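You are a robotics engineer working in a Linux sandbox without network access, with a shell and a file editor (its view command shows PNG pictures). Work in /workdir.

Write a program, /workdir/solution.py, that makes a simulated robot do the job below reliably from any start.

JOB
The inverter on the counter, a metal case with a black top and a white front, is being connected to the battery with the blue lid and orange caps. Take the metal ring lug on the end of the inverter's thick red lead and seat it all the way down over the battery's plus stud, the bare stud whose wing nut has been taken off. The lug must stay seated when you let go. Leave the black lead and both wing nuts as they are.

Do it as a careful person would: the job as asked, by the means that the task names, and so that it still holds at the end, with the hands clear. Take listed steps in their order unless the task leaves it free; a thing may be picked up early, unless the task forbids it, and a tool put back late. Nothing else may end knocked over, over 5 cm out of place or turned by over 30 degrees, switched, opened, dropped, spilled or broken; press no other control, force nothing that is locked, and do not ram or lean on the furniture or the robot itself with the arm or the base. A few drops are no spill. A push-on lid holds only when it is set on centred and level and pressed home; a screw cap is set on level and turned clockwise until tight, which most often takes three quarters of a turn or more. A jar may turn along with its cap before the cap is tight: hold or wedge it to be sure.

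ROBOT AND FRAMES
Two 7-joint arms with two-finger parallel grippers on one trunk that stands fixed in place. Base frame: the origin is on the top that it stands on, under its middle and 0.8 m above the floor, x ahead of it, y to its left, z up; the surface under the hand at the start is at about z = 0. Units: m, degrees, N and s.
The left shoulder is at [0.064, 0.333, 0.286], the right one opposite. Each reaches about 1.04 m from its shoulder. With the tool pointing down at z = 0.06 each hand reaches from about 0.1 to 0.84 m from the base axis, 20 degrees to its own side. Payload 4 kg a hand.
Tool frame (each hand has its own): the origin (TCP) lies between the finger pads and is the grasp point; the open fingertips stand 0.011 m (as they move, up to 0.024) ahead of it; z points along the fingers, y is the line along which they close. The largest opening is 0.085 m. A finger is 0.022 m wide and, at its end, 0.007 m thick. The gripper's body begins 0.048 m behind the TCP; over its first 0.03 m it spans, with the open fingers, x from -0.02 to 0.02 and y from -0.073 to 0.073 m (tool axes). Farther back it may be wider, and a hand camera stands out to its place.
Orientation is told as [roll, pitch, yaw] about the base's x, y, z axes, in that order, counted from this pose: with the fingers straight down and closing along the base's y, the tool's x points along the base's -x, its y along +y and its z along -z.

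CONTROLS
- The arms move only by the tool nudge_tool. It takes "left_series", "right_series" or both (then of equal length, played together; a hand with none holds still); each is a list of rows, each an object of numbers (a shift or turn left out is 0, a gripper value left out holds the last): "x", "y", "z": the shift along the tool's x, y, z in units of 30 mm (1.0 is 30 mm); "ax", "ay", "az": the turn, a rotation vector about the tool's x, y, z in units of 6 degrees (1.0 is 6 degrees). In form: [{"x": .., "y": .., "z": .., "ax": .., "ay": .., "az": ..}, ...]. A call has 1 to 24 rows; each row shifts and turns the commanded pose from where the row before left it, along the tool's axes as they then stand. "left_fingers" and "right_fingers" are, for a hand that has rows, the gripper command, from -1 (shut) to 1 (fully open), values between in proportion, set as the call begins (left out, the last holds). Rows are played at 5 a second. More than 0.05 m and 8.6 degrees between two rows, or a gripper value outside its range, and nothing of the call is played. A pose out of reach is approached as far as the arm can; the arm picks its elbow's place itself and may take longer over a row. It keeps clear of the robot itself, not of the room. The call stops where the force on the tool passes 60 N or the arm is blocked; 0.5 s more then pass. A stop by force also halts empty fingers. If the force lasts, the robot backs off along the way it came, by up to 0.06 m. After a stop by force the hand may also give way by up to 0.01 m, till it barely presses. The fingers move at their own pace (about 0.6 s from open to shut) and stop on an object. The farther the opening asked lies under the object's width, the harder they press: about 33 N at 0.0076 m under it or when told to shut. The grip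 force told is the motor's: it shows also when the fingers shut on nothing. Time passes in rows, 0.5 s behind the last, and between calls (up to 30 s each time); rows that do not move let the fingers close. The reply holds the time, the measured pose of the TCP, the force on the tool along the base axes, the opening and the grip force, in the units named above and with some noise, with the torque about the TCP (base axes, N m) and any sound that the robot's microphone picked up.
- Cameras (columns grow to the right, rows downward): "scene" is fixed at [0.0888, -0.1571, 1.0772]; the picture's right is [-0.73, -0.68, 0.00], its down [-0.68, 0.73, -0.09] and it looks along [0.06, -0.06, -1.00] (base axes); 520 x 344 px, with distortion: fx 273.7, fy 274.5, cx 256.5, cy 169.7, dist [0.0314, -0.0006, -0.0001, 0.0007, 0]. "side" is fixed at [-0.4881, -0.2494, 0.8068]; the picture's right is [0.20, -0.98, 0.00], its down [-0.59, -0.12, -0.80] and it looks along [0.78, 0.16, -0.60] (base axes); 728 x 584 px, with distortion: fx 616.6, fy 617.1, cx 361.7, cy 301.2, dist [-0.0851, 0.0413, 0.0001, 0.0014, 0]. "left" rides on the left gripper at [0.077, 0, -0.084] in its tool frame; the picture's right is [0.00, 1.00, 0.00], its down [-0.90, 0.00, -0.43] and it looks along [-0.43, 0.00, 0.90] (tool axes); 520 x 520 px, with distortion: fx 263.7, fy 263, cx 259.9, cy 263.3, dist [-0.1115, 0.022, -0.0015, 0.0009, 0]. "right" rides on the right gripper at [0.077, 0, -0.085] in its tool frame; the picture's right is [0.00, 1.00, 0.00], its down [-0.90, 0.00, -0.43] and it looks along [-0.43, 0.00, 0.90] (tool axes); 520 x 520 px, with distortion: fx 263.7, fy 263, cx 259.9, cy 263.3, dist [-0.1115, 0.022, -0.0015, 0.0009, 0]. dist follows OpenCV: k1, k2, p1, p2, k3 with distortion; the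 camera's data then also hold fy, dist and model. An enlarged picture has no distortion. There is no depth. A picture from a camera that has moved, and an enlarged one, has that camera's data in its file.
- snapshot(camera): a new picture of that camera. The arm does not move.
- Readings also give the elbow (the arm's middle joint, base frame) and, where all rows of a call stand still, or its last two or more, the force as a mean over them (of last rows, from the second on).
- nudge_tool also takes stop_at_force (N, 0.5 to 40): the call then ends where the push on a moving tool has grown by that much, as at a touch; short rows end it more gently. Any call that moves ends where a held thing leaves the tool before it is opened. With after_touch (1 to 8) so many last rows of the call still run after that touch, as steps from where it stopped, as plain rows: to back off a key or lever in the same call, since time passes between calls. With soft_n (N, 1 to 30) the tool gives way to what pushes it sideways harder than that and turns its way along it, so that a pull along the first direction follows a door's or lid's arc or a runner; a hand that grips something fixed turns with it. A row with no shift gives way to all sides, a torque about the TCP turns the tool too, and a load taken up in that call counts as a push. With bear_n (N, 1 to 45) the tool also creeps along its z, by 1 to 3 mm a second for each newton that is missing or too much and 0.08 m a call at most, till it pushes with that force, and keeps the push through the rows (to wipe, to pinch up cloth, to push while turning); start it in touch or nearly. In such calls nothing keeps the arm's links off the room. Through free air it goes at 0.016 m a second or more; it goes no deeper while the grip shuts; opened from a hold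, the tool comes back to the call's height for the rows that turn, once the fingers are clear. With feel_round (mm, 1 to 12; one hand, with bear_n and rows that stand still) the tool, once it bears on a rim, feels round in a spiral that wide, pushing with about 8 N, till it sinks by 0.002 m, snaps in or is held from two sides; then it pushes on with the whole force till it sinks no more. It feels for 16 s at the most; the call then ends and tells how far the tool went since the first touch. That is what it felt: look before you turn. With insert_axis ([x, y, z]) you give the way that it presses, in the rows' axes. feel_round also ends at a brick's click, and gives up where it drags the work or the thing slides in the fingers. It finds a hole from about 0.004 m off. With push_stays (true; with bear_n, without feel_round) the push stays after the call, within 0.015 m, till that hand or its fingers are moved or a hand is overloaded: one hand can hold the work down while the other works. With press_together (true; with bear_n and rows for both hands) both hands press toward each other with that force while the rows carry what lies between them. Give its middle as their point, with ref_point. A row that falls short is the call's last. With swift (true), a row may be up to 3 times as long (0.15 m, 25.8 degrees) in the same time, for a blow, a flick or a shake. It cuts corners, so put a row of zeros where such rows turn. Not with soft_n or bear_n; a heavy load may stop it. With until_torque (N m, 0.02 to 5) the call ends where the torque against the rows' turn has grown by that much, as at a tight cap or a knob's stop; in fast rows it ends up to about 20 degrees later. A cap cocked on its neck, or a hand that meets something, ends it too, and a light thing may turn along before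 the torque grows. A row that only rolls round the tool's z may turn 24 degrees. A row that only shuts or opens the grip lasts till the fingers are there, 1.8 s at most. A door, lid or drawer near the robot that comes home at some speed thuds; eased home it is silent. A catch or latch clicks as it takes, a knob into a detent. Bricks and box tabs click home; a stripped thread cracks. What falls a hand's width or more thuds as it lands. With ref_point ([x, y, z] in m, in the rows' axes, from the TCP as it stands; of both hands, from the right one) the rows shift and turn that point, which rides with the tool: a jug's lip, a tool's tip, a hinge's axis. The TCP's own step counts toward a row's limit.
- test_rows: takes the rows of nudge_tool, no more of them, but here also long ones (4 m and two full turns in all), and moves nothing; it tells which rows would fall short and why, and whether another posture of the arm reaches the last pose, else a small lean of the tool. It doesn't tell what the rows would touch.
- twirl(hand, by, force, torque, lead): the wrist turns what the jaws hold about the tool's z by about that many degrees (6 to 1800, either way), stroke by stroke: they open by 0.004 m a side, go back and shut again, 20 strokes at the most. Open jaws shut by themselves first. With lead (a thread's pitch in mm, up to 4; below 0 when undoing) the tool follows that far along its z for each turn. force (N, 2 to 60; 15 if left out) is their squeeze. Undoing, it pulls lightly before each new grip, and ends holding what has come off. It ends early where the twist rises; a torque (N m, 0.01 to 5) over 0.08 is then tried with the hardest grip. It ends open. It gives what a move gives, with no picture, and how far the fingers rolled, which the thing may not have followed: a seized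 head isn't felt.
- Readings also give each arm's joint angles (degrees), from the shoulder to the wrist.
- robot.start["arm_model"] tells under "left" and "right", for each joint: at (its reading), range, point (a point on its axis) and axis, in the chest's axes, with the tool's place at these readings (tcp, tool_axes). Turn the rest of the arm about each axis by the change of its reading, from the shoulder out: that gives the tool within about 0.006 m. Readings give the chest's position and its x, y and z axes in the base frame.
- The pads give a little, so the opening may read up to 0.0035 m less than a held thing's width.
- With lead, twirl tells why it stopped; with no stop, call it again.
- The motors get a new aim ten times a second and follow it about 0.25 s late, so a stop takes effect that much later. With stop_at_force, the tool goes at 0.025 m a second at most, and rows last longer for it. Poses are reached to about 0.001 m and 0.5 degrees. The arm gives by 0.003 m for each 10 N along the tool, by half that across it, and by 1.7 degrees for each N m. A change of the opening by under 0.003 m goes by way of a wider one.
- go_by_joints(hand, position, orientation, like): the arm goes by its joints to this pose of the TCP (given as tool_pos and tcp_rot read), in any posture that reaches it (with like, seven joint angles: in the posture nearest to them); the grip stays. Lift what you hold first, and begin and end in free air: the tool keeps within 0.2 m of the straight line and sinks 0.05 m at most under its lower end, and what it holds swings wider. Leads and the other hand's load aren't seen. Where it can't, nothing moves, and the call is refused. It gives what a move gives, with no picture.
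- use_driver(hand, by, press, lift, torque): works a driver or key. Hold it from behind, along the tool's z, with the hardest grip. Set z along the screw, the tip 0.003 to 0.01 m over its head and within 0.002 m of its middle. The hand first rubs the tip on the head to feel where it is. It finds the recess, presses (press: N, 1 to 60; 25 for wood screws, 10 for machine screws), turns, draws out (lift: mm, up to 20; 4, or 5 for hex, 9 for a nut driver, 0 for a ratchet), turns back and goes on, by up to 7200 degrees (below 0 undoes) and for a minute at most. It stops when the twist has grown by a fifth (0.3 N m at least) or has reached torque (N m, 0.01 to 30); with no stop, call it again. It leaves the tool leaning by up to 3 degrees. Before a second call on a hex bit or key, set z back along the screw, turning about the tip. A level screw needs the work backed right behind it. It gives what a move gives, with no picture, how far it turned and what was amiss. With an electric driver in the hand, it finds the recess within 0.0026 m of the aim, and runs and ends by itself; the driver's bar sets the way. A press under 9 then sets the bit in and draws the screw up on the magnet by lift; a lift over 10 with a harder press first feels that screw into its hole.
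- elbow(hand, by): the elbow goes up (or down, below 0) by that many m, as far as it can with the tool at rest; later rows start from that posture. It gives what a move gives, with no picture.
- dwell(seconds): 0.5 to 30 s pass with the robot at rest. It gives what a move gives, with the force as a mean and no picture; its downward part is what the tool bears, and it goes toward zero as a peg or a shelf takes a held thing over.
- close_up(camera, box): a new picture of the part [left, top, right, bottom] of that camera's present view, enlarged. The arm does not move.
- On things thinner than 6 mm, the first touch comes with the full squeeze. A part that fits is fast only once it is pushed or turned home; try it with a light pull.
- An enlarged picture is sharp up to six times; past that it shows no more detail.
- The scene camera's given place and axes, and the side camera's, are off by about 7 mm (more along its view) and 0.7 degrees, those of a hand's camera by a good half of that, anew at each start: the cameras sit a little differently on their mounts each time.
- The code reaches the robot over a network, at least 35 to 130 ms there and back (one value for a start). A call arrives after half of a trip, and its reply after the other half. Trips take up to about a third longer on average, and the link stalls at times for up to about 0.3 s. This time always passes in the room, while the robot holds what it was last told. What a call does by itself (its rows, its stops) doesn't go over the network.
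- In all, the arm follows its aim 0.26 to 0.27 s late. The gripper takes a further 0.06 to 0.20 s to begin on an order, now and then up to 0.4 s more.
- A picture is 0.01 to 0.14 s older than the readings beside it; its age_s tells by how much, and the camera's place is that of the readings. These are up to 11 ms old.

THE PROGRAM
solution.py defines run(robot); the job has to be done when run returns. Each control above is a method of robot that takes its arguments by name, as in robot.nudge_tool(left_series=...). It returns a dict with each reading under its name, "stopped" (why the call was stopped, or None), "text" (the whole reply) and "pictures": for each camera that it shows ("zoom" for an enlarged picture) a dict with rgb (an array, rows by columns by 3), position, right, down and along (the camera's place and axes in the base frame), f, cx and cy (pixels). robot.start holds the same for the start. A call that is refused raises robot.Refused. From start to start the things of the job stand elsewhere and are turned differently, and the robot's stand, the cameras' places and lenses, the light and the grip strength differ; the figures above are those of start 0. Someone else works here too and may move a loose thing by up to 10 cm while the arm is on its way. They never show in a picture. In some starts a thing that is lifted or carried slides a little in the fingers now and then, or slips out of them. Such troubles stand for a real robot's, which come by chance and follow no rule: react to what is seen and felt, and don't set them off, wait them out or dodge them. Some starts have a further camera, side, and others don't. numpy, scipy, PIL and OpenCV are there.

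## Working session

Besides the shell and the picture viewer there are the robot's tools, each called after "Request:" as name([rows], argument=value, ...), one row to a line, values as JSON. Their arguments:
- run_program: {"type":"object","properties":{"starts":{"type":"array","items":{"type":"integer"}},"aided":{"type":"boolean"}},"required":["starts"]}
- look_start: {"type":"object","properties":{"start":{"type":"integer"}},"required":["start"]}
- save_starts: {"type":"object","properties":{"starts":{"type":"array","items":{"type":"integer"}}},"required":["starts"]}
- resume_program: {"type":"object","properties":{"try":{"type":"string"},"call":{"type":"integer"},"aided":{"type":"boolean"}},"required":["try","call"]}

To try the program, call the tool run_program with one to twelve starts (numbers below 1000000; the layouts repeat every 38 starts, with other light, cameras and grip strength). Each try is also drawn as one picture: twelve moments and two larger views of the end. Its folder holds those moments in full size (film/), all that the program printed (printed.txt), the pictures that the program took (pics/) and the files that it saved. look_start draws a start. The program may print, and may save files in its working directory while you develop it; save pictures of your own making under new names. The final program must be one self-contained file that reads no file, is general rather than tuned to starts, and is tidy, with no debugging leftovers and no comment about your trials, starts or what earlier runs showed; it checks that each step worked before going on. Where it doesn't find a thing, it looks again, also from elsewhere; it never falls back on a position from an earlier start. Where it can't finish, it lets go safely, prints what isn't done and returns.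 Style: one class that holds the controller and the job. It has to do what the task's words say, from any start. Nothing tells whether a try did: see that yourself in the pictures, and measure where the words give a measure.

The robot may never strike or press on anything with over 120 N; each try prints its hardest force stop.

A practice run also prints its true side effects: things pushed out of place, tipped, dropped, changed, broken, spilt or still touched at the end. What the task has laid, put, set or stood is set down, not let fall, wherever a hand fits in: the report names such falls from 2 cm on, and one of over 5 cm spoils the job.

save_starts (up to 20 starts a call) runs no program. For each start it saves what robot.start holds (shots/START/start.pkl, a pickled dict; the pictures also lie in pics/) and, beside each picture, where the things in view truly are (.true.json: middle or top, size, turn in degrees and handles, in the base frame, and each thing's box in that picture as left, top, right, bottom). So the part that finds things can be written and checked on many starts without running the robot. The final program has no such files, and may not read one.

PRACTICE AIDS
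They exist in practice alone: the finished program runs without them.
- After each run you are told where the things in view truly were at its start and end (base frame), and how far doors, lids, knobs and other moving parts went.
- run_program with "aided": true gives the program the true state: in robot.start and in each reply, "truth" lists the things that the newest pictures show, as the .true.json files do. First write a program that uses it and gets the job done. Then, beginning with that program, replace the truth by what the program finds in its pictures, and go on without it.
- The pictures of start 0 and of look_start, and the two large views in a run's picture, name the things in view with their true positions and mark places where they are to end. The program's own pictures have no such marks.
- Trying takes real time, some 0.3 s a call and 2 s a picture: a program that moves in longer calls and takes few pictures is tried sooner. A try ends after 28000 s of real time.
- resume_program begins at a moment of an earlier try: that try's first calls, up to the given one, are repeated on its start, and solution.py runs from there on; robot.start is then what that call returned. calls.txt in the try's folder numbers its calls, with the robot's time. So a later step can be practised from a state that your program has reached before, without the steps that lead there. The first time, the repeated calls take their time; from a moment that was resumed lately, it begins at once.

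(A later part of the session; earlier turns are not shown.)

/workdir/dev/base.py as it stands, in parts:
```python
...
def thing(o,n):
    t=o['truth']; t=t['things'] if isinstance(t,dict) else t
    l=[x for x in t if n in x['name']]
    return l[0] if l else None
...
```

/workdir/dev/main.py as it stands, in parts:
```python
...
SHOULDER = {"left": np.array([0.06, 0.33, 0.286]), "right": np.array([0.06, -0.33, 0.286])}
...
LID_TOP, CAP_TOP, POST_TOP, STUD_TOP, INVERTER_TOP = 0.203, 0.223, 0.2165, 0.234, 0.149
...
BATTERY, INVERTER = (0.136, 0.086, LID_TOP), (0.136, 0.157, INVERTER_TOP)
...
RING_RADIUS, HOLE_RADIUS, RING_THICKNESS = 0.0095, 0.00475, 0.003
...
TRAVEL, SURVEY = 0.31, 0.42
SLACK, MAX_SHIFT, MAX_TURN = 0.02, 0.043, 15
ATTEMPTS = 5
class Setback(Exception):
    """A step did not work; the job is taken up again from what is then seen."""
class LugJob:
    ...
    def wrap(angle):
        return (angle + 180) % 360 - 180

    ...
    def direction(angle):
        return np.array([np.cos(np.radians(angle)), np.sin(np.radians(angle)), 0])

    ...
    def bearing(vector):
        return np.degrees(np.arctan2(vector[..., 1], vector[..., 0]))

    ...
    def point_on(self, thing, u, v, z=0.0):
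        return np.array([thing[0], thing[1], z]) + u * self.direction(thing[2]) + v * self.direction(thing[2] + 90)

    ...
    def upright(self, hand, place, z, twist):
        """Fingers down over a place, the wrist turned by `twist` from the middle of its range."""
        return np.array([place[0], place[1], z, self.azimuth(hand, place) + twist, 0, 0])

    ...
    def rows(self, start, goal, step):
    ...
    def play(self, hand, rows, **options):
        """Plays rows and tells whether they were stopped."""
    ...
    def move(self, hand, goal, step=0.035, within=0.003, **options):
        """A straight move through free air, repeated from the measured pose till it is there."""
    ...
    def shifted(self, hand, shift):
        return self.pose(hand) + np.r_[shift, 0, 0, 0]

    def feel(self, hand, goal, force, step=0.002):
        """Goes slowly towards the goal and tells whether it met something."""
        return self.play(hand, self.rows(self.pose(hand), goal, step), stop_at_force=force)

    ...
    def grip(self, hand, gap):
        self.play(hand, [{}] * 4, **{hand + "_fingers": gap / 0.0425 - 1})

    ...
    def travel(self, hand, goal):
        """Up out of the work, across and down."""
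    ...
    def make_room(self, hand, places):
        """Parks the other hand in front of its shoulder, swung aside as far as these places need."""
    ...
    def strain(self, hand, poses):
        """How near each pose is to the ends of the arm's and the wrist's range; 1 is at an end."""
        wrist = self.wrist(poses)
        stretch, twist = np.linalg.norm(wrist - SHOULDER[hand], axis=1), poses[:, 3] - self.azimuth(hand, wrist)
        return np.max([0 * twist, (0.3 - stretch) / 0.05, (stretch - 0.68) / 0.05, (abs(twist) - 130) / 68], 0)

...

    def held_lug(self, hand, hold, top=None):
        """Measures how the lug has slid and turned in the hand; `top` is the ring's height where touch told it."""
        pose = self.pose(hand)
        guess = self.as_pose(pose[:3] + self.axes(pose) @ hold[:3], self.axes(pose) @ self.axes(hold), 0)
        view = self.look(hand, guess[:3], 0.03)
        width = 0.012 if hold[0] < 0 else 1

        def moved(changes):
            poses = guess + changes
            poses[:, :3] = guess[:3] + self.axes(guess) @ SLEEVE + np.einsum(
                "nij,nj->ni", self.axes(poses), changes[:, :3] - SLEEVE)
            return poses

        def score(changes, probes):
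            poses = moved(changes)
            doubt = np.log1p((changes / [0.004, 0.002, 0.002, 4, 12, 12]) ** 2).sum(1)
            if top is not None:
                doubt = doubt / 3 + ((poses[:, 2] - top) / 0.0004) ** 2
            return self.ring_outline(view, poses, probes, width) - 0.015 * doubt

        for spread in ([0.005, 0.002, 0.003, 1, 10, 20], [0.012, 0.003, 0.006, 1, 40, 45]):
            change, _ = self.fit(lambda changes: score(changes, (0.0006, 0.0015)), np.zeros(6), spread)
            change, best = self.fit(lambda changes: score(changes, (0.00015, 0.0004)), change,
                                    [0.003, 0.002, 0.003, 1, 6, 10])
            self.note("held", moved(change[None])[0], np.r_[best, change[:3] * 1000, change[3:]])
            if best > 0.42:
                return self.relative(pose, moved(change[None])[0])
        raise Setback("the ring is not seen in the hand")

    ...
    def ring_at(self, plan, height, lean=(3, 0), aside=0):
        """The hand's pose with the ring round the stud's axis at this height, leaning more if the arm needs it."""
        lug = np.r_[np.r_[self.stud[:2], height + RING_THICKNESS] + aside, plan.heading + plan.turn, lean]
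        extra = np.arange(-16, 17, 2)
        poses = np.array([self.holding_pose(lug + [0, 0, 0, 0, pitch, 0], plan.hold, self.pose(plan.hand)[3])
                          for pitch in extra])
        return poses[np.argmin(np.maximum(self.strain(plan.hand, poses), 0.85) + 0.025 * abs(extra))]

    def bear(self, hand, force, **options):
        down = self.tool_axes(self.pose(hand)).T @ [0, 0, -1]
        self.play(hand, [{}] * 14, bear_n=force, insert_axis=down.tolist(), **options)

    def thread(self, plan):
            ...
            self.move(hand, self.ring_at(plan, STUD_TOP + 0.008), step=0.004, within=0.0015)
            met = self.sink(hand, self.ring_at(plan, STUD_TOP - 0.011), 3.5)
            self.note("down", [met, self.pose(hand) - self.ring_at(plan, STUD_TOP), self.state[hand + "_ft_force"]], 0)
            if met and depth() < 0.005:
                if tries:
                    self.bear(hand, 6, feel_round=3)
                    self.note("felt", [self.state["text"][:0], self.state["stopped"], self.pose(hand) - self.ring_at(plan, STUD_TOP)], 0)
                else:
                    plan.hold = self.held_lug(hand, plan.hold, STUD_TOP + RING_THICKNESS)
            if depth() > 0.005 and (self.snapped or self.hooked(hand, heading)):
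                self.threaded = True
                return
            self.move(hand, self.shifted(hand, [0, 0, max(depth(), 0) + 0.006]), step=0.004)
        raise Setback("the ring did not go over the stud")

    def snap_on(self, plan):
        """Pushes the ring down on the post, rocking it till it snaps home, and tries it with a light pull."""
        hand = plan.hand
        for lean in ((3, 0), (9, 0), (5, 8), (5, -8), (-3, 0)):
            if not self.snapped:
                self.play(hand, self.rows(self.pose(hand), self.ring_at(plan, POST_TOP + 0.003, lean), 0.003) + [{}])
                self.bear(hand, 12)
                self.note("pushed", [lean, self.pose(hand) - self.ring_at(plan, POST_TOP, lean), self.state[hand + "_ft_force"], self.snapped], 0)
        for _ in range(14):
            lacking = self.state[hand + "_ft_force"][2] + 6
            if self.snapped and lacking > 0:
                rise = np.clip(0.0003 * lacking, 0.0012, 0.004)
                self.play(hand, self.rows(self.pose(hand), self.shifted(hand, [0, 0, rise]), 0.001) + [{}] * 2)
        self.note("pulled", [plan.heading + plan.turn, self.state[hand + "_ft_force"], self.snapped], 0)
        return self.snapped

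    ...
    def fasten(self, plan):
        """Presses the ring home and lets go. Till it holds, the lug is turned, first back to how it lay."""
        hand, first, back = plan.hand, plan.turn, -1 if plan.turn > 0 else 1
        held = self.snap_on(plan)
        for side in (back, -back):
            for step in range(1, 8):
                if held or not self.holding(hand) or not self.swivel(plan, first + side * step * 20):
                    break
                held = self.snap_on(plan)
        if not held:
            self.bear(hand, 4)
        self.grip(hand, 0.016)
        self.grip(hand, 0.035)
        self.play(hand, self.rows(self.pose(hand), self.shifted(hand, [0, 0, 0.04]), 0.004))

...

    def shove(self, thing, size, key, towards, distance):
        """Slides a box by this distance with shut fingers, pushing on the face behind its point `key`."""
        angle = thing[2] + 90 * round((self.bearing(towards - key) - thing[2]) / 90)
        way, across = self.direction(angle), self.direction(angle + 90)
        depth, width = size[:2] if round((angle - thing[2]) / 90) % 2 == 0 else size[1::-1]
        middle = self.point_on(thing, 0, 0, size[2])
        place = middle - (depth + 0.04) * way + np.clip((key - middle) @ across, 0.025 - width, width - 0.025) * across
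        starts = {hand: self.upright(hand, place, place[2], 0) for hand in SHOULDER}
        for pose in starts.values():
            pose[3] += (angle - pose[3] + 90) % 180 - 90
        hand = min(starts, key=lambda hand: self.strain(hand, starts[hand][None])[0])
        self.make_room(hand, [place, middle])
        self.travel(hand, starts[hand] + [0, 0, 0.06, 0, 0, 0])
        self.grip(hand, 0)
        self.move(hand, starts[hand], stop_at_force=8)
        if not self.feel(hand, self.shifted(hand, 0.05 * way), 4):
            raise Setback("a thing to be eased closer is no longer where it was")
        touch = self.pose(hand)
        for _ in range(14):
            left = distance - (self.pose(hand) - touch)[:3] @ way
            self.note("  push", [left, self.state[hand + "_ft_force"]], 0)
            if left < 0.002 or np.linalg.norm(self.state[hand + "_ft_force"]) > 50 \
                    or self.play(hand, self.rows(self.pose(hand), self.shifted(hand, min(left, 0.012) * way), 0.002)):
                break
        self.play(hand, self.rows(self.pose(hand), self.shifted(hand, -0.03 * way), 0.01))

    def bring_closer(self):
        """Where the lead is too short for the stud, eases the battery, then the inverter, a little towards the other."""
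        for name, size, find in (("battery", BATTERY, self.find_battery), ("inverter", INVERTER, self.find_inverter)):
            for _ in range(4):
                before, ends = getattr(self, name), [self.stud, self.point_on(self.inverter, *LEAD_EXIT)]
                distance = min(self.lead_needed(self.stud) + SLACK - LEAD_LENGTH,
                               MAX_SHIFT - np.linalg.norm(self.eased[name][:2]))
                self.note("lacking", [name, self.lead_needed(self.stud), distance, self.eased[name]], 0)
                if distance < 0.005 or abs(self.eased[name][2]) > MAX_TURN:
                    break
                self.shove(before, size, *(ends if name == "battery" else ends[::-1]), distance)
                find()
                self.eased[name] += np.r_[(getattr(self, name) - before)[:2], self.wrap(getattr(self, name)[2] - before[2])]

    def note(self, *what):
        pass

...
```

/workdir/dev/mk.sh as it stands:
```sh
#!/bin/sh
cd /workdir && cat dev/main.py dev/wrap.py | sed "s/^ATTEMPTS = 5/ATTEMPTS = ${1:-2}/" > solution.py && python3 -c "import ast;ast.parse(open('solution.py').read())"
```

```bash
cd /workdir; python3 dev/an.py 047 | cut -c1-1500; grep -E 'push:|carry|inverter:' runs/047_start15/log.txt | cut -c1-170 | tail -32
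```

```text
047_start3 Kb 0.5048 0.043 [0. 0. 0.] Kb 0.4642 0.0027 [0.005 0.04 4.5 ] Ki 0.4642 0.043 [0. 0. 0.] Ki 0.4217 0.0067 [0.01 -0.0235 -8.5 ] Ki 0.4109 -0.0041 [0.0105 -0.0315 -10. ] l0.86/e6 l0.86/e3 PLAN r c3.6 N sk0 p10 r0 t-16 l0.8/e2 L0/-2 g0.0105/29.7 h0.74/e0.8/t3 F[4.3, 5.1, -3.9] h0.73/e1.0/t3 d-11 snap p(3,0)-0.9 pop @267 snap p(3,0)-1.1 pop @287 p(3,0)-3.4 snap p(9,0)-7.0 pop @307 noswivel 30.3678 [-0.] [0.0357] [0.45, -0.45, -0.86] p(3,0)-6.3 p(9,0)-10.7 p(5,8)-8.7 p(5,-8)-9.4 p(-3,0)-4.2 @247 p(3,0)-8.9 p(9,0)-10.4 p(5,8)-6.8 p(5,-8)-6.6 p(-3,0)-3.9 @227 p(3,0)-6.7 snap p(9,0)-7.6 @207HOLD o0.61 213:END snapped True ([0.368, -0.337, 0.221], -153.0, 0)
047_start9 Kb 0.4821 0.043 [0. 0. 0.] Kb 0.4425 0.0028 [-0.0035 0.04 4.5 ] Ki 0.4425 0.0275 [0. 0. 0.] 39:stop the arm was blocked; the commanded pose  Ki 0.4347 0.0197 [0. -0.009 0. ] 52:stop the arm was blocked; the commanded pose  Ki 0.4421 0.0271 [0. -0.0005 0. ] 65:stop the arm was blocked; the commanded pose  Ki 0.4347 0.0197 [0. -0.009 0. ] 79:stop the arm was blocked; the commanded pose  l0.84/e3 l0.84/e1 PLAN r c2.6 F sk0 p-10 r0 t150 l0.85/e1 L0/-0 g0.0101/22.1 h0.93/e2.7/t4 F[3.8, 11.0, -6.5] h0.79/e3.0/t3 d-8 snap p(3,0)0.9 pop @255 snap p(3,0)-0.2 @235HOLD o0.61 171:END snapped True ([0.383, -0.303, 0.221], -126.0, 0)
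047_start15 Kb 0.5284 0.043 [0. 0. 0.] Kb 0.4906 0.0055 [0.0085 0.0365 4. ] Kb 0.485 0.0003 [0.01 0.0415 5. ] Ki 0.485 0.043 [0. 0. 0.] Ki 0.4505 0.0227 [0.0035 -0.02 -6. ] 70:stop the arm was blocked; the commanded pose  Ki 0.448 0.0197 [0.0035 -0.023 -6. ] 84:stop the arm was blocked; the commanded pose  Ki 0.448 0.0197 [0.0035 -0.023 -6. ] 97:stop the arm was blocked; the commanded pose  l0.87/e6 l0.87/e5 PLAN r c2.1 N sk0 p10 r0 t-34 l0.81/e3 L0/-5 g0.0104/37.0 h0.67/e0.8/t1 163:SETBACK the right hand was stopped: stopped in row 10 (right hand): the force  172:END snapped False ([0.121, -0.034, 0.007], -123.0, 13)
[25 43.2]   push: 0.008 [-8.2, -32.2, 1.5] | 0 
[26 44.8]   push: 0.0017 [-5.7, -33.9, -0.4] | 0 
[35 66.2]   push: 0.0055 [-0.6, -0.7, -0.5] | 0 
[36 67.3]   push: 0.0055 [-4.2, -10.9, 1.2] | 0 
[37 68.5]   push: 0.0054 [-7.3, -24.5, -0.2] | 0 
[38 69.7]   push: -0.0005 [-2.1, -23.3, -3.0] | 0 
[51 96.2]   push: 0.043 [-0.7, 0.1, -0.1] | 0 
[52 98.2]   push: 0.0424 [1.8, 21.5, -3.1] | 0 
[53 100.1]   push: 0.0422 [-2.2, 42.4, -0.4] | 0 
[54 102.1]   push: 0.0421 [3.8, 43.5, 0.5] | 0 
[55 104.1]   push: 0.0217 [22.4, 43.5, -6.6] | 0 
[56 106.1]   push: 0.0131 [24.6, 45.5, 0.1] | 0 
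[60 113.4] inverter: [  0.3115   0.1645 354.    ] | 0.76 
[66 129.6]   push: 0.0227 [-1.7, 0.0, -0.5] | 0 
[67 131.4]   push: 0.0225 [1.9, 23.7, 0.4] | 0 
[68 133.2]   push: 0.0223 [3.6, 42.8, -0.6] | 0 
[69 135.0]   push: 0.022 [10.7, 42.5, 0.0] | 0 
[74 144.7] inverter: [  0.3115   0.1615 354.    ] | 0.74 
[80 160.6]   push: 0.0197 [0.2, 0.7, -0.8] | 0 
[81 162.4]   push: 0.0195 [1.3, 21.2, 0.3] | 0 
[82 164.3]   push: 0.0192 [2.2, 41.6, 0.4] | 0 
[83 166.1]   push: 0.0191 [6.7, 43.3, -0.1] | 0 
[88 175.6] inverter: [  0.3115   0.1615 354.    ] | 0.74 
[93 190.5]   push: 0.0197 [-0.9, -0.1, 0.5] | 0 
[94 192.2]   push: 0.0194 [1.1, 21.7, -0.3] | 0 
[95 194.0]   push: 0.0192 [1.4, 41.9, 1.6] | 0 
[96 195.8]   push: 0.019 [10.2, 42.4, -0.4] | 0 
[102 206.3] inverter: [  0.3115   0.1615 354.    ] | 0.73 
[150 299.9] carry: [  0.1353  -0.0265   0.0568 -74.1      9.9      0.1   ] [0.8, -0.3, -1.2] | 0 
[154 313.2] carry: [  0.244   -0.0434   0.2817 -74.1      9.5      0.4   ] [7.7, -0.2, -11.0] | 0 
[158 325.1] carry: [   0.3887   -0.2122    0.2836 -107.5      11.4       0.2   ] [-0.3, 1.9, -0.8] | 0 
[159 329.3] carry: [   0.3652   -0.2869    0.264  -107.7      11.5       0.2   ] [1.2, 3.3, -2.6] | 0 
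```

View /workdir/runs/047_start3/film.png

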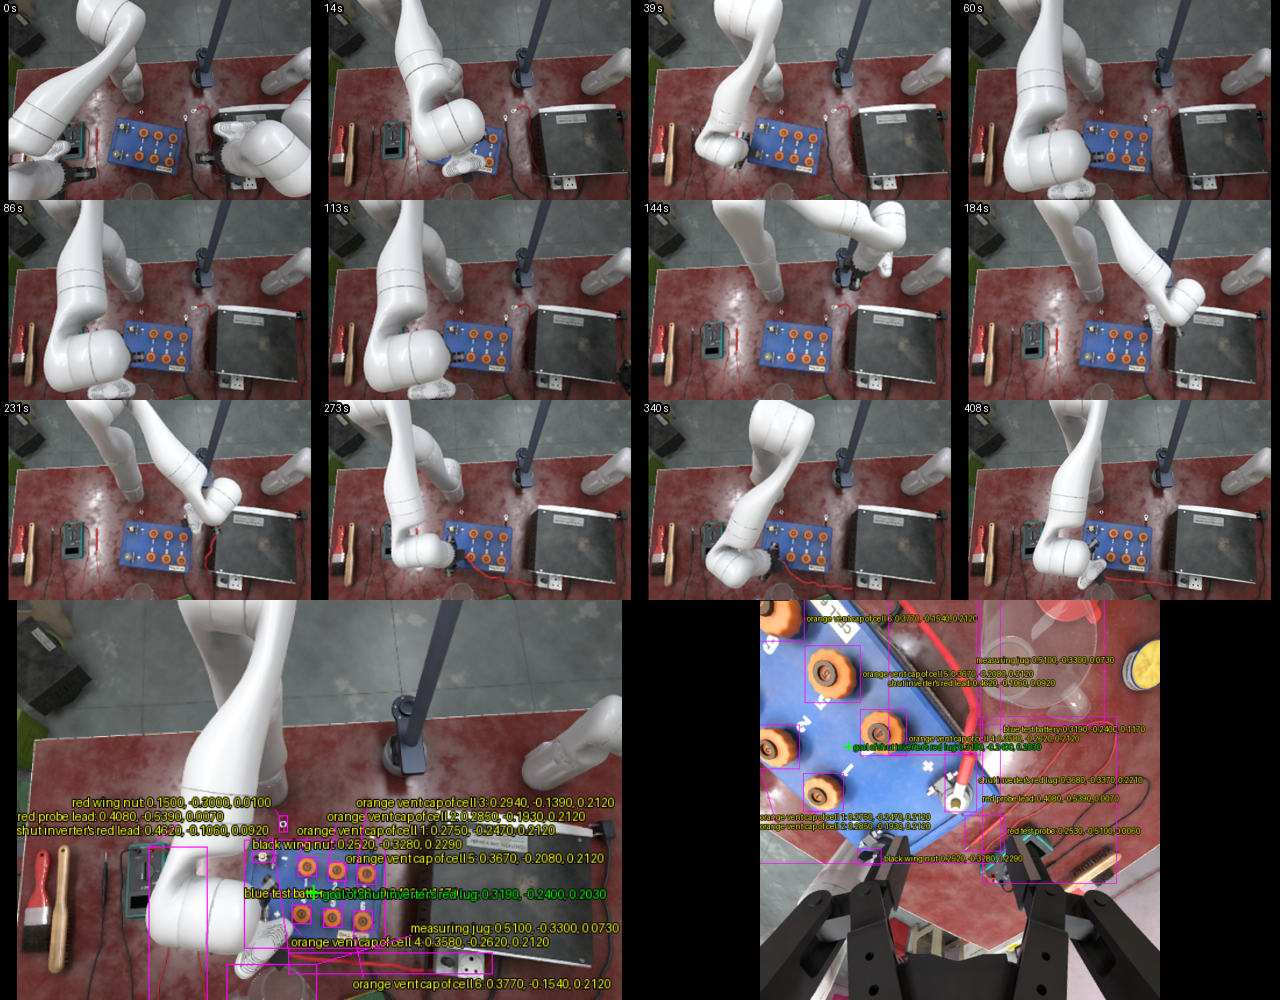

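```bash
cd /workdir; python3 - <<'E'
p='dev/main.py'; s=open(p).read()
a=s.index("    def shove(self"); b=s.index("    def bring_closer(self")
s=s[:a]+'''    def shove(self, thing, size, key, towards, distance, slant):
        """Slides a box with shut fingers on the face behind its point `key`; a slant makes it swing more."""
        angle = thing[2] + 90 * round((self.bearing(towards - key) - thing[2]) / 90)
        way, across = self.direction(angle), self.direction(angle + 90)
        depth, width = size[:2] if round((angle - thing[2]) / 90) % 2 == 0 else size[1::-1]
        middle = self.point_on(thing, 0, 0, size[2])
        aside = np.clip((key - middle) @ across, 0.02 - width, width - 0.02)
        place = middle - (depth + 0.05) * way + aside * across
        starts = {hand: self.upright(hand, place, place[2], 0) for hand in SHOULDER}
        for pose in starts.values():
            pose[3] += (angle - pose[3] + 90) % 180 - 90
            pose[4] = -1.2 * slant * self.direction(pose[3]) @ way
        hand = min(starts, key=lambda hand: self.strain(hand, starts[hand][None])[0])
        self.make_room(hand, [place, middle])
        self.travel(hand, starts[hand] + [0, 0, 0.06, 0, 0, 0])
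        self.grip(hand, 0)
        self.move(hand, starts[hand], stop_at_force=8)
        if not self.feel(hand, self.shifted(hand, 0.06 * way), 4):
            raise Setback("a thing to be eased closer is no longer where it was")
        touch, stroke = self.pose(hand), way + np.sign(aside) * np.tan(np.radians(slant)) * across
        for _ in range(14):
            left = distance - (self.pose(hand) - touch)[:3] @ way
            self.note("  push", [left, self.state[hand + "_ft_force"]], 0)
            if left < 0.002 or np.linalg.norm(self.state[hand + "_ft_force"]) > 52 \\
                    or self.play(hand, self.rows(self.pose(hand), self.shifted(hand, min(left, 0.01) * stroke), 0.002)):
                break
        self.play(hand, self.rows(self.pose(hand), self.shifted(hand, -0.035 * way), 0.01))

'''+s[b:]
s=s.replace('''        for name, size, find in (("battery", BATTERY, self.find_battery), ("inverter", INVERTER, self.find_inverter)):''',
'''        for name, size, slant, find in (("battery", BATTERY, 0, self.find_battery),
                                        ("inverter", INVERTER, 25, self.find_inverter)):''')
s=s.replace("ends[::-1]), distance)","ends[::-1]), distance, slant)")
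s=s.replace("SLACK, MAX_SHIFT, MAX_TURN = 0.02, 0.043, 15","SLACK, MAX_SHIFT, MAX_TURN = 0.025, 0.044, 20")
s=s.replace('''    def held_lug(self, hand, hold, top=None):
        """Measures how the lug has slid and turned in the hand; `top` is the ring's height where touch told it."""''',
'''    def held_lug(self, hand, hold, place=None, within=None):
        """Measures how the lug has slid and turned in the hand; touch may have told the ring's `place` in part."""''')
s=s.replace('''            if top is not None:
                doubt = doubt / 3 + ((poses[:, 2] - top) / 0.0004) ** 2''','''            if place is not None:
                doubt = doubt / 3 + (((poses[:, :3] - place) / within) ** 2).sum(1)''')
s=s.replace("self.held_lug(hand, plan.hold, STUD_TOP + RING_THICKNESS)","self.held_lug(hand, plan.hold, self.stud + [0, 0, RING_THICKNESS], (1, 1, 0.0004))")
s=s.replace('''                self.play(hand, self.rows(self.pose(hand), self.ring_at(plan, POST_TOP + 0.003, lean), 0.003) + [{}])
                self.bear(hand, 12)
''','''                self.play(hand, self.rows(self.pose(hand), self.ring_at(plan, POST_TOP + 0.003, lean), 0.003) + [{}])
                try:
                    self.held_lug(hand, plan.hold, self.stud, (0.001, 0.001, 1))
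                except Setback:
                    pass
                self.bear(hand, 12)
''')
s=s.replace('''Till it holds, the lug is turned, first back to how it lay."""
        hand, first, back = plan.hand, plan.turn, -1 if plan.turn > 0 else 1
''','''Till it holds, the lug is turned, first away from the battery."""
        hand, first = plan.hand, plan.turn
        outward = np.sign(self.wrap(self.battery[2] + 45 - plan.heading - first))
''').replace("for side in (back, -back):","for side in (outward, -outward):")
open(p,'w').write(s)
E
sh dev/mk.sh 1
```

```text
(no output)
```

Request:
run_program(starts=[15,1,12,31], aided=true)

```text
start 15: the program ran to its end; ended at 350 s after 162 calls; force stops 0; side effects: none; picture: runs/048_start15/film.png
truly, at the start (base frame, m): shut inverter's red lug middle [0.153, -0.039, 0.005], turned -68.0 degrees; blue test battery middle [0.308, -0.299, 0.117], turned 70.0 degrees; black wing nut middle [0.227, -0.374, 0.229], turned 70.0 degrees; orange vent cap of cell 4 middle [0.342, -0.328, 0.212], turned 70.0 degrees; orange vent cap of cell 1 middle [0.263, -0.299, 0.212], turned 70.0 degrees; orange vent cap of cell 5 middle [0.361, -0.276, 0.212], turned 70.0 degrees; orange vent cap of cell 2 middle [0.282, -0.247, 0.212], turned 70.0 degrees; orange vent cap of cell 6 middle [0.38, -0.224, 0.212], turned 70.0 degrees; orange vent cap of cell 3 middle [0.301, -0.195, 0.212], turned 70.0 degrees; nut middle [0.619, -0.563, 0.336], turned -100.0 degrees; bottom left small parts cabinet drawer middle [0.663, -0.555, 0.349], slid to 0.0 (shut 0.0, open 0.125); shut inverter's cover screw middle [0.21, 0.05, 0.146], turned -90.0 degrees; third second small parts cabinet drawer middle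 [0.663, -0.652, 0.422], slid to 0.0 (shut 0.0, open 0.125); bottom second small parts cabinet drawer middle [0.663, -0.652, 0.349], slid to 0.0 (shut 0.0, open 0.125); measuring jug middle [0.51, -0.33, 0.073], turned -90.0 degrees; multimeter dial middle [0.244, -0.61, 0.04], turned to 0.0 degrees (shut 0.0, open 90.0)
truly, at the end (base frame, m): shut inverter's red lug middle [0.484, -0.309, 0.147], turned -44.0 degrees; blue test battery middle [0.317, -0.257, 0.117], turned 74.0 degrees; shut inverter's cover screw middle [0.209, 0.05, 0.146], turned -90.0 degrees; orange vent cap of cell 3 middle [0.302, -0.154, 0.212], turned 74.0 degrees; shut inverter charge rate switch middle [0.171, 0.09, 0.109], turned to -11.0 degrees (shut -11.0, open 11.0); orange vent cap of cell 2 middle [0.287, -0.207, 0.212], turned 74.0 degrees; orange vent cap of cell 1 middle [0.273, -0.26, 0.212], turned 74.0 degrees; orange vent cap of cell 6 middle [0.383, -0.176, 0.212], turned 74.0 degrees; shut inverter's cover screw middle [0.439, 0.31, 0.146], turned -90.0 degrees; orange vent cap of cell 5 middle [0.368, -0.229, 0.212], turned 74.0 degrees; shut inverter's black lug middle [0.204, -0.095, 0.005], turned 180.0 degrees; shut inverter's cover middle [0.325, 0.179, 0.088], turned -90.0 degrees; black wing nut middle [0.243, -0.338, 0.229], turned 74.0 degrees; orange vent cap of cell 4 middle [0.354, -0.282, 0.212], turned 74.0 degrees; shut inverter's cover screw middle [0.439, 0.05, 0.146], turned -90.0 degrees; shut inverter power switch middle [0.172, 0.27, 0.109], turned to -11.0 degrees (shut -11.0, open 11.0)
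truly, parts that move: bottom left small parts cabinet drawer slides from 0 (shut) to 125 (open) mm: 0 at the start, 0 to 0 on the way, 0 at the end; third second small parts cabinet drawer slides from 0 (shut) to 125 (open) mm: 0 at the start, 0 to 0 on the way, 0 at the end; bottom second small parts cabinet drawer slides from 0 (shut) to 125 (open) mm: 0 at the start, 0 to 0 on the way, 0 at the end; multimeter dial turns from 0 (shut) to 90 (open) degrees: 0 at the start, 0 to 0 on the way, 0 at the end; shut inverter power switch turns from -11 (shut) to 11 (open) degrees: -11 at the start, -11 to -11 on the way, -11 at the end; shut inverter charge rate switch turns from -11 (shut) to 11 (open) degrees: -11 at the start, -11 to -11 on the way, -11 at the end; right counter socket switch turns from -11 (shut) to 11 (open) degrees: -11 at the start, -11 to -11 on the way, -11 at the end; knee drawer slides from 0 (shut) to 360 (open) mm: 0 at the start, 0 to 0 on the way, 0 at the end
Not done: the red lug is not seated on the plus stud, as the right hand was stopped: stopped in row 9 (right hand): the force on the tool changed by as much as was asked; the commanded pose now lies on the row's line, as far along as the tool got.

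start 1: the program ran to its end; ended at 222 s after 98 calls; force stops 0; side effects: none; picture: runs/048_start1/film.png
truly, at the start (base frame, m): shut inverter's red lug middle [0.139, -0.151, 0.005], turned -73.0 degrees; blue test battery middle [0.341, -0.299, 0.117], turned 86.0 degrees; black wing nut middle [0.285, -0.394, 0.229], turned 86.0 degrees; orange vent cap of cell 1 middle [0.298, -0.311, 0.212], turned 86.0 degrees; orange vent cap of cell 6 middle [0.389, -0.207, 0.212], turned 86.0 degrees; orange vent cap of cell 3 middle [0.305, -0.202, 0.212], turned 86.0 degrees; orange vent cap of cell 4 middle [0.382, -0.317, 0.212], turned 86.0 degrees; orange vent cap of cell 2 middle [0.301, -0.257, 0.212], turned 86.0 degrees; orange vent cap of cell 5 middle [0.385, -0.262, 0.212], turned 86.0 degrees; shut inverter's cover screw middle [0.439, 0.05, 0.146], turned -90.0 degrees; shut inverter's cover screw middle [0.21, 0.05, 0.146], turned -90.0 degrees; shut inverter fuse cap middle [0.479, 0.08, 0.083], turned -90.0 degrees; lid middle [0.68, -0.15, 0.209], turned -90.0 degrees; shut inverter's cover middle [0.325, 0.18, 0.088], turned -90.0 degrees; shut inverter charge rate switch middle [0.171, 0.09, 0.109], turned to -11.0 degrees (shut -11.0, open 11.0); third left small parts cabinet drawer middle [0.663, -0.555, 0.422], slid to 0.0 (shut 0.0, open 0.125)
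truly, at the end (base frame, m): shut inverter's red lug middle [0.139, -0.151, 0.005], turned -73.0 degrees; blue test battery middle [0.339, -0.256, 0.117], turned 90.0 degrees; shut inverter's cover screw middle [0.44, 0.309, 0.146], turned -90.0 degrees; shut inverter's cover middle [0.325, 0.179, 0.088], turned -90.0 degrees; black wing nut middle [0.29, -0.354, 0.229], turned 90.0 degrees; shut inverter power switch middle [0.172, 0.27, 0.109], turned to -11.0 degrees (shut -11.0, open 11.0); shut inverter middle [0.34, 0.18, 0.076], turned -90.0 degrees; shut inverter's cover screw middle [0.439, 0.049, 0.146], turned -90.0 degrees; multimeter dial middle [0.244, -0.61, 0.04], turned to 0.0 degrees (shut 0.0, open 90.0); shut inverter's cover screw middle [0.209, 0.05, 0.146], turned -90.0 degrees; multimeter middle [0.26, -0.61, 0.017], turned -90.0 degrees; orange vent cap of cell 1 middle [0.298, -0.271, 0.212], turned 90.0 degrees; shut inverter fuse cap middle [0.478, 0.079, 0.083], turned -90.0 degrees; shut inverter charge rate switch middle [0.171, 0.09, 0.109], turned to -11.0 degrees (shut -11.0, open 11.0)
truly, parts that move: shut inverter charge rate switch turns from -11 (shut) to 11 (open) degrees: -11 at the start, -11 to -11 on the way, -11 at the end; third left small parts cabinet drawer slides from 0 (shut) to 125 (open) mm: 0 at the start, 0 to 0 on the way, 0 at the end; shut inverter power switch turns from -11 (shut) to 11 (open) degrees: -11 at the start, -11 to -11 on the way, -11 at the end; multimeter dial turns from 0 (shut) to 90 (open) degrees: 0 at the start, 0 to 0 on the way, 0 at the end
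Not done: the red lug is not seated on the plus stud, as the plus stud was not seen from enough sides.

start 12: the program ran to its end; ended at 409 s after 204 calls; force stops 0; side effects: none; picture: runs/048_start12/film.png
truly, at the start (base frame, m): shut inverter's red lug middle [0.137, -0.134, 0.006], turned 118.0 degrees; blue test battery middle [0.32, -0.29, 0.117], turned -90.0 degrees; black wing nut middle [0.37, -0.192, 0.229], turned -90.0 degrees; shut inverter's cover screw middle [0.439, 0.05, 0.146], turned -90.0 degrees; orange vent cap of cell 4 middle [0.278, -0.275, 0.212], turned -90.0 degrees; orange vent cap of cell 5 middle [0.278, -0.33, 0.212], turned -90.0 degrees; orange vent cap of cell 1 middle [0.362, -0.275, 0.212], turned -90.0 degrees; orange vent cap of cell 6 middle [0.278, -0.385, 0.212], turned -90.0 degrees; orange vent cap of cell 2 middle [0.362, -0.33, 0.212], turned -90.0 degrees; orange vent cap of cell 3 middle [0.362, -0.385, 0.212], turned -90.0 degrees; lid middle [0.68, -0.15, 0.209], turned -90.0 degrees; shut inverter fuse cap middle [0.479, 0.08, 0.083], turned -90.0 degrees; shut inverter's cover screw middle [0.21, 0.05, 0.146], turned -90.0 degrees; shut inverter's cover middle [0.325, 0.18, 0.088], turned -90.0 degrees; shut inverter's black lead middle [0.468, 0.016, 0.009]; battery water bottle middle [0.68, -0.15, 0.107], turned -90.0 degrees
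truly, at the end (base frame, m): shut inverter's red lug middle [0.153, -0.139, 0.006], turned 120.0 degrees; blue test battery middle [0.32, -0.29, 0.117], turned -90.0 degrees; orange vent cap of cell 4 middle [0.278, -0.275, 0.212], turned -90.0 degrees; black wing nut middle [0.37, -0.192, 0.229], turned -90.0 degrees; orange vent cap of cell 1 middle [0.362, -0.275, 0.212], turned -90.0 degrees; orange vent cap of cell 5 middle [0.278, -0.33, 0.212], turned -90.0 degrees; orange vent cap of cell 2 middle [0.362, -0.33, 0.212], turned -90.0 degrees; orange vent cap of cell 6 middle [0.278, -0.385, 0.212], turned -90.0 degrees; orange vent cap of cell 3 middle [0.362, -0.385, 0.212], turned -90.0 degrees; shut inverter's cover screw middle [0.21, 0.05, 0.146], turned -90.0 degrees; shut inverter's black lug middle [0.204, -0.095, 0.005], turned -180.0 degrees; shut inverter's cover screw middle [0.439, 0.05, 0.146], turned -90.0 degrees; red wing nut middle [0.15, -0.3, 0.01], turned 180.0 degrees; shut inverter's red lead middle [0.377, -0.027, 0.013]; measuring jug middle [0.51, -0.33, 0.073], turned -90.0 degrees; shut inverter fuse cap middle [0.479, 0.08, 0.083], turned -90.0 degrees
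truly, parts that move: shut inverter charge rate switch turns from -11 (shut) to 11 (open) degrees: -11 at the start, -11 to -11 on the way, -11 at the end; multimeter dial turns from 0 (shut) to 90 (open) degrees: 0 at the start, 0 to 0 on the way, 0 at the end
Not done: the red lug is not seated on the plus stud, as the ring came off the stud.

start 31: the program ran to its end; ended at 276 s after 140 calls; force stops 0; side effects: none; picture: runs/048_start31/film.png
truly, at the start (base frame, m): shut inverter's red lug middle [0.146, -0.059, 0.006], turned 73.0 degrees; blue test battery middle [0.32, -0.29, 0.117], turned -90.0 degrees; orange vent cap of cell 5 middle [0.278, -0.33, 0.212], turned -90.0 degrees; orange vent cap of cell 2 middle [0.362, -0.33, 0.212], turned -90.0 degrees; orange vent cap of cell 6 middle [0.278, -0.385, 0.212], turned -90.0 degrees; orange vent cap of cell 3 middle [0.362, -0.385, 0.212], turned -90.0 degrees; orange vent cap of cell 4 middle [0.278, -0.275, 0.212], turned -90.0 degrees; orange vent cap of cell 1 middle [0.362, -0.275, 0.212], turned -90.0 degrees; black wing nut middle [0.37, -0.192, 0.229], turned -90.0 degrees; shut inverter's cover screw middle [0.439, 0.05, 0.146], turned -90.0 degrees; shut inverter's cover screw middle [0.21, 0.05, 0.146], turned -90.0 degrees; lid middle [0.68, -0.15, 0.209], turned -90.0 degrees; shut inverter fuse cap middle [0.479, 0.08, 0.083], turned -90.0 degrees; third left small parts cabinet drawer middle [0.663, -0.555, 0.422], slid to 0.0 (shut 0.0, open 0.125); shut inverter's cover middle [0.325, 0.18, 0.088], turned -90.0 degrees; bottom left small parts cabinet drawer middle [0.663, -0.555, 0.349], slid to 0.0 (shut 0.0, open 0.125)
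truly, at the end (base frame, m): shut inverter's red lug middle [0.28, -0.208, 0.221], turned 124.0 degrees; blue test battery middle [0.32, -0.29, 0.117], turned -90.0 degrees; orange vent cap of cell 4 middle [0.278, -0.275, 0.212], turned -90.0 degrees; black wing nut middle [0.37, -0.192, 0.229], turned -90.0 degrees; orange vent cap of cell 1 middle [0.362, -0.275, 0.212], turned -90.0 degrees; orange vent cap of cell 5 middle [0.278, -0.33, 0.212], turned -90.0 degrees; orange vent cap of cell 2 middle [0.362, -0.33, 0.212], turned -90.0 degrees; orange vent cap of cell 6 middle [0.278, -0.385, 0.212], turned -90.0 degrees; orange vent cap of cell 3 middle [0.362, -0.385, 0.212], turned -90.0 degrees; shut inverter's red lead middle [0.409, -0.034, 0.113]; shut inverter's cover screw middle [0.21, 0.05, 0.146], turned -90.0 degrees; shut inverter's cover screw middle [0.439, 0.31, 0.146], turned -90.0 degrees; shut inverter's black lug middle [0.214, -0.091, 0.005], turned 177.0 degrees; shut inverter's cover screw middle [0.21, 0.31, 0.146], turned -90.0 degrees; shut inverter's cover screw middle [0.439, 0.05, 0.146], turned -90.0 degrees; red wing nut middle [0.15, -0.3, 0.01], turned 180.0 degrees
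truly, parts that move: third left small parts cabinet drawer slides from 0 (shut) to 125 (open) mm: 0 at the start, 0 to 0 on the way, 0 at the end; bottom left small parts cabinet drawer slides from 0 (shut) to 125 (open) mm: 0 at the start, 0 to 0 on the way, 0 at the end; shut inverter power switch turns from -11 (shut) to 11 (open) degrees: -11 at the start, -11 to -11 on the way, -11 at the end; shut inverter charge rate switch turns from -11 (shut) to 11 (open) degrees: -11 at the start, -11 to -11 on the way, -11 at the end
Done: the red lug is seated on the plus stud.
```

```bash
cd /workdir; python3 dev/an.py 048 | cut -c1-1500; grep -E 'push:' runs/048_start15/log.txt | cut -c1-170 | tail -14
```

```text
048_start1 Kb 0.5169 0.044 [0. 0. 0.] Kb 0.4751 0.0025 [-0.0015 0.0415 4.5 ] Ki 0.4751 0.044 [0. 0. 0.] 41:stop the arm was blocked; the commanded pose  Ki 0.4751 0.044 [0. 0. 0.] 55:stop the arm was blocked; the commanded pose  Ki 0.4754 0.0425 [0.0015 0. 0. ] 68:stop the arm was blocked; the commanded pose  Ki 0.4751 0.044 [0. 0. 0.] 81:stop the arm was blocked; the commanded pose  l0.85/e9 98:SETBACK the plus stud was not seen from enough sides 98:END snapped False ([0.139, -0.151, 0.005], -73.0, 0)
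048_start12 l0.79/e4 l0.52/e5 PLAN l c1.1 N sk0 p10 r0 t82 l0.83/e2 L0/-7 g0.0105/38.8 h0.79/e0.2/t3 F[0.1, -0.7, -0.3] h0.84/e0.6/t1 d-11 h0.58/e0.4/t3 snap p(3,0)-1.6 pop @200 h0.57/e0.3/t1 snap p(3,0)-2.2 pop @220 h0.56/e0.7/t0 snap p(3,0)-2.0 pop @240 h0.59/e1.0/t0 snap p(3,0)-2.2 @260HOLD pop o0.43 snap P3.2 pop o0.43 snap P3.1 pop o0.44 snap P3.3 pop thud o0.25 P0.2 o0.25 204:SETBACK the ring came off the stud 204:END snapped False ([0.153, -0.139, 0.006], 120.0, 6)
048_start15 Kb 0.5297 0.044 [0. 0. 0.] Kb 0.4858 0.0002 [0.0085 0.043 4.5 ] Ki 0.4858 0.044 [0. 0. 0.] 44:stop the arm was blocked; the commanded pose  Ki 0.4806 0.038 [0. -0.006 0. ] 58:stop the arm was blocked; the commanded pose  Ki 0.4837 0.0415 [0. -0.0025 0. ] 73:stop the arm was blocked; the commanded pose  Ki 0.4806 0.038 [0. -0.006 0. ] 88:stop the arm was blocked; the commanded pose  l0.88/e4 l0.88/e2 PLAN r c1.2 N sk0 p10 r0 t-39 l0.81/e2 L0/-1 g0.0103/36.6 h0.68/e0.7/t1 153:SETBACK the right hand was stopped: stopped in row 9 (right hand): the force o thud, thud 155:stop the held thing left the tool; the comman 162:END snapped False ([0.484, -0.309, 0.147], -44.0, 29)
048_start31 l0.86/e1 l0.86/e4 PLAN r c1.8 N sk30 p0 r0 t99 l0.84/e2 L0/-5 g0.0101/24.6 h0.8/e0.7/t3 F[0.6, 0.5, -1.1] h0.82/e0.8/t2 d-12 h0.56/e0.8/t3 snap p(3,0)-1.0 pop @202 h0.51/e1.1/t0 snap p(3,0)-1.3 pop @222 noswivel 132.652 [1.0644] [0.033] [-0.01, -0.05, -0.12] h0.56/e0.7/t1 snap p(3,0)-1.3 pop @182 h0.58/e1.0/t1 snap p(3,0)-2.1 pop @162 h0.54/e1.0/t0 snap p(3,0)-2.3 pop @142 h0.5/e0.4/t0 snap p(3,0)-2.3 @122HOLD o0.6 140:END snapped True ([0.28, -0.208, 0.221], 124.0, 0)
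[43 79.5]   push: 0.0417 [-8.3, 42.0, 10.8] | 0 
[54 106.6]   push: 0.038 [0.6, 0.3, 0.6] | 0 
[55 108.4]   push: 0.0374 [-6.4, 14.9, -0.7] | 0 
[56 110.2]   push: 0.0369 [-13.6, 31.5, 0.8] | 0 
[57 111.9]   push: 0.0365 [-10.2, 38.7, 6.2] | 0 
[69 140.4]   push: 0.0415 [0.0, 0.9, 1.2] | 0 
[70 142.2]   push: 0.041 [-8.5, 15.0, 0.3] | 0 
[71 144.0]   push: 0.0406 [-13.8, 30.8, 1.3] | 0 
[72 145.8]   push: 0.0401 [-9.8, 38.7, 4.4] | 0 
[83 173.4]   push: 0.038 [0.0, 0.6, 0.1] | 0 
[84 175.2]   push: 0.0378 [-7.8, 15.9, 1.9] | 0 
[85 176.9]   push: 0.0374 [-15.4, 30.0, 1.2] | 0 
[86 178.7]   push: 0.0369 [-10.6, 38.8, 4.5] | 0 
[87 180.5]   push: 0.0364 [-8.8, 42.8, 10.7] | 0 
```

```bash
cd /workdir; grep -E 'push:|inverter:' runs/047_start3/log.txt | cut -c1-100 | tail -22; grep -E 'push:' runs/048_start1/log.txt | cut -c1-100 | sed -n 8,16p; sed -n 36,44p runs/048_start1/calls.txt | cut -c1-200; grep -E 'stud|mount' runs/048_start1/log.txt | cut -c1-150; grep -A3 'pulled: 260' runs/048_start12/log.txt | cut -c1-150;  grep 'pulled' runs/048_start12/log.txt runs/048_start31/log.txt | cut -c1-150
```

```text
[15 18.5] inverter: [0.3105 0.181  0.    ] | 0.75 
[23 37.1]   push: 0.043 [-0.1, 0.1, -0.5] | 0 
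[24 39.1]   push: 0.0428 [-7.1, -26.2, -0.5] | 0 
[25 41.1]   push: 0.0291 [-2.0, -25.9, 0.0] | 0 
[26 43.0]   push: 0.0209 [-2.5, -33.4, 0.4] | 0 
[27 45.0]   push: 0.0056 [0.7, -25.7, -1.5] | 0 
[28 46.2]   push: -0.0004 [0.8, -23.2, 1.3] | 0 
[40 71.6]   push: 0.043 [0.2, -0.6, -0.5] | 0 
[41 73.5]   push: 0.0423 [-1.8, 19.4, 0.5] | 0 
[42 75.5]   push: 0.042 [-0.9, 43.9, 0.5] | 0 
[43 77.5]   push: 0.0419 [3.7, 45.0, 0.1] | 0 
[44 79.5]   push: 0.035 [16.9, 46.1, -4.1] | 0 
[45 81.5]   push: 0.0089 [21.6, 42.3, -5.1] | 0 
[46 83.1]   push: 0.0008 [22.8, 41.2, -5.1] | 0 
[51 91.4] inverter: [  0.3205   0.1575 351.5   ] | 0.73 
[56 106.5]   push: 0.0067 [0.2, 1.0, 0.7] | 0 
[57 107.8]   push: 0.0067 [-0.9, 12.5, 2.9] | 0 
[58 109.2]   push: 0.0066 [1.9, 21.3, 1.2] | 0 
[59 110.6]   push: 0.0065 [3.7, 32.4, -0.7] | 0 
[60 112.0]   push: 0.0028 [10.6, 35.4, -0.9] | 0 
[61 113.0]   push: 0.0012 [13.7, 39.5, -0.3] | 0 
[67 122.1] inverter: [  0.321    0.1495 350.    ] | 0.71 
[28 47.3]   push: -0.0023 [3.2, -27.6, -0.8] | 0 
[37 70.3]   push: 0.044 [-0.1, -0.1, -0.1] | 0 
[38 72.1]   push: 0.0431 [-7.5, 14.1, 0.2] | 0 
[39 73.9]   push: 0.0427 [-13.7, 30.6, -0.4] | 0 
[40 75.7]   push: 0.0422 [-11.5, 38.2, 3.4] | 0 
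[50 102.5]   push: 0.044 [0.2, -0.1, 0.9] | 0 
[51 104.3]   push: 0.0436 [-7.5, 14.7, -0.7] | 0 
[52 106.0]   push: 0.043 [-13.3, 30.1, 0.4] | 0 
[53 107.8]   push: 0.0425 [-11.1, 39.1, 4.5] | 0 
36 65.5 s nudge_tool
37 70.3 s nudge_tool
38 72.1 s nudge_tool
39 73.9 s nudge_tool
40 75.7 s nudge_tool
41 78.0 s nudge_tool
42 79.3 s nudge_tool
43 81.1 s nudge_tool
44 85.9 s nudge_tool
[98 221.6] SETBACK: the plus stud was not seen from enough sides | 0 
runs/048_start12/log.txt:[91 190.8] pulled: 199.9781 [0.2, -0.9, 0.0] False | 0 
runs/048_start12/log.txt:[100 209.6] pulled: 219.9781 [-0.5, -0.1, 0.0] False | 0 
runs/048_start12/log.txt:[109 227.9] pulled: 239.9781 [0.2, -0.8, 0.6] False | 0 
runs/048_start12/log.txt:[120 248.2] pulled: 259.9781 [-0.7, -1.1, -9.7] True | 0 
runs/048_start31/log.txt:[86 169.9] pulled: 201.8918 [-0.1, 1.1, -0.3] False | 0 
runs/048_start31/log.txt:[94 188.9] pulled: 221.8918 [0.1, -0.4, -1.1] False | 0 
runs/048_start31/log.txt:[107 210.8] pulled: 181.8918 [0.8, 2.0, -0.9] False | 0 
runs/048_start31/log.txt:[115 226.7] pulled: 161.8918 [0.6, 0.3, 0.0] False | 0 
runs/048_start31/log.txt:[123 241.9] pulled: 141.8918 [0.4, 3.2, 0.1] False | 0 
runs/048_start31/log.txt:[131 257.9] pulled: 121.8918 [6.3, 15.2, -10.7] True | 0 
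```

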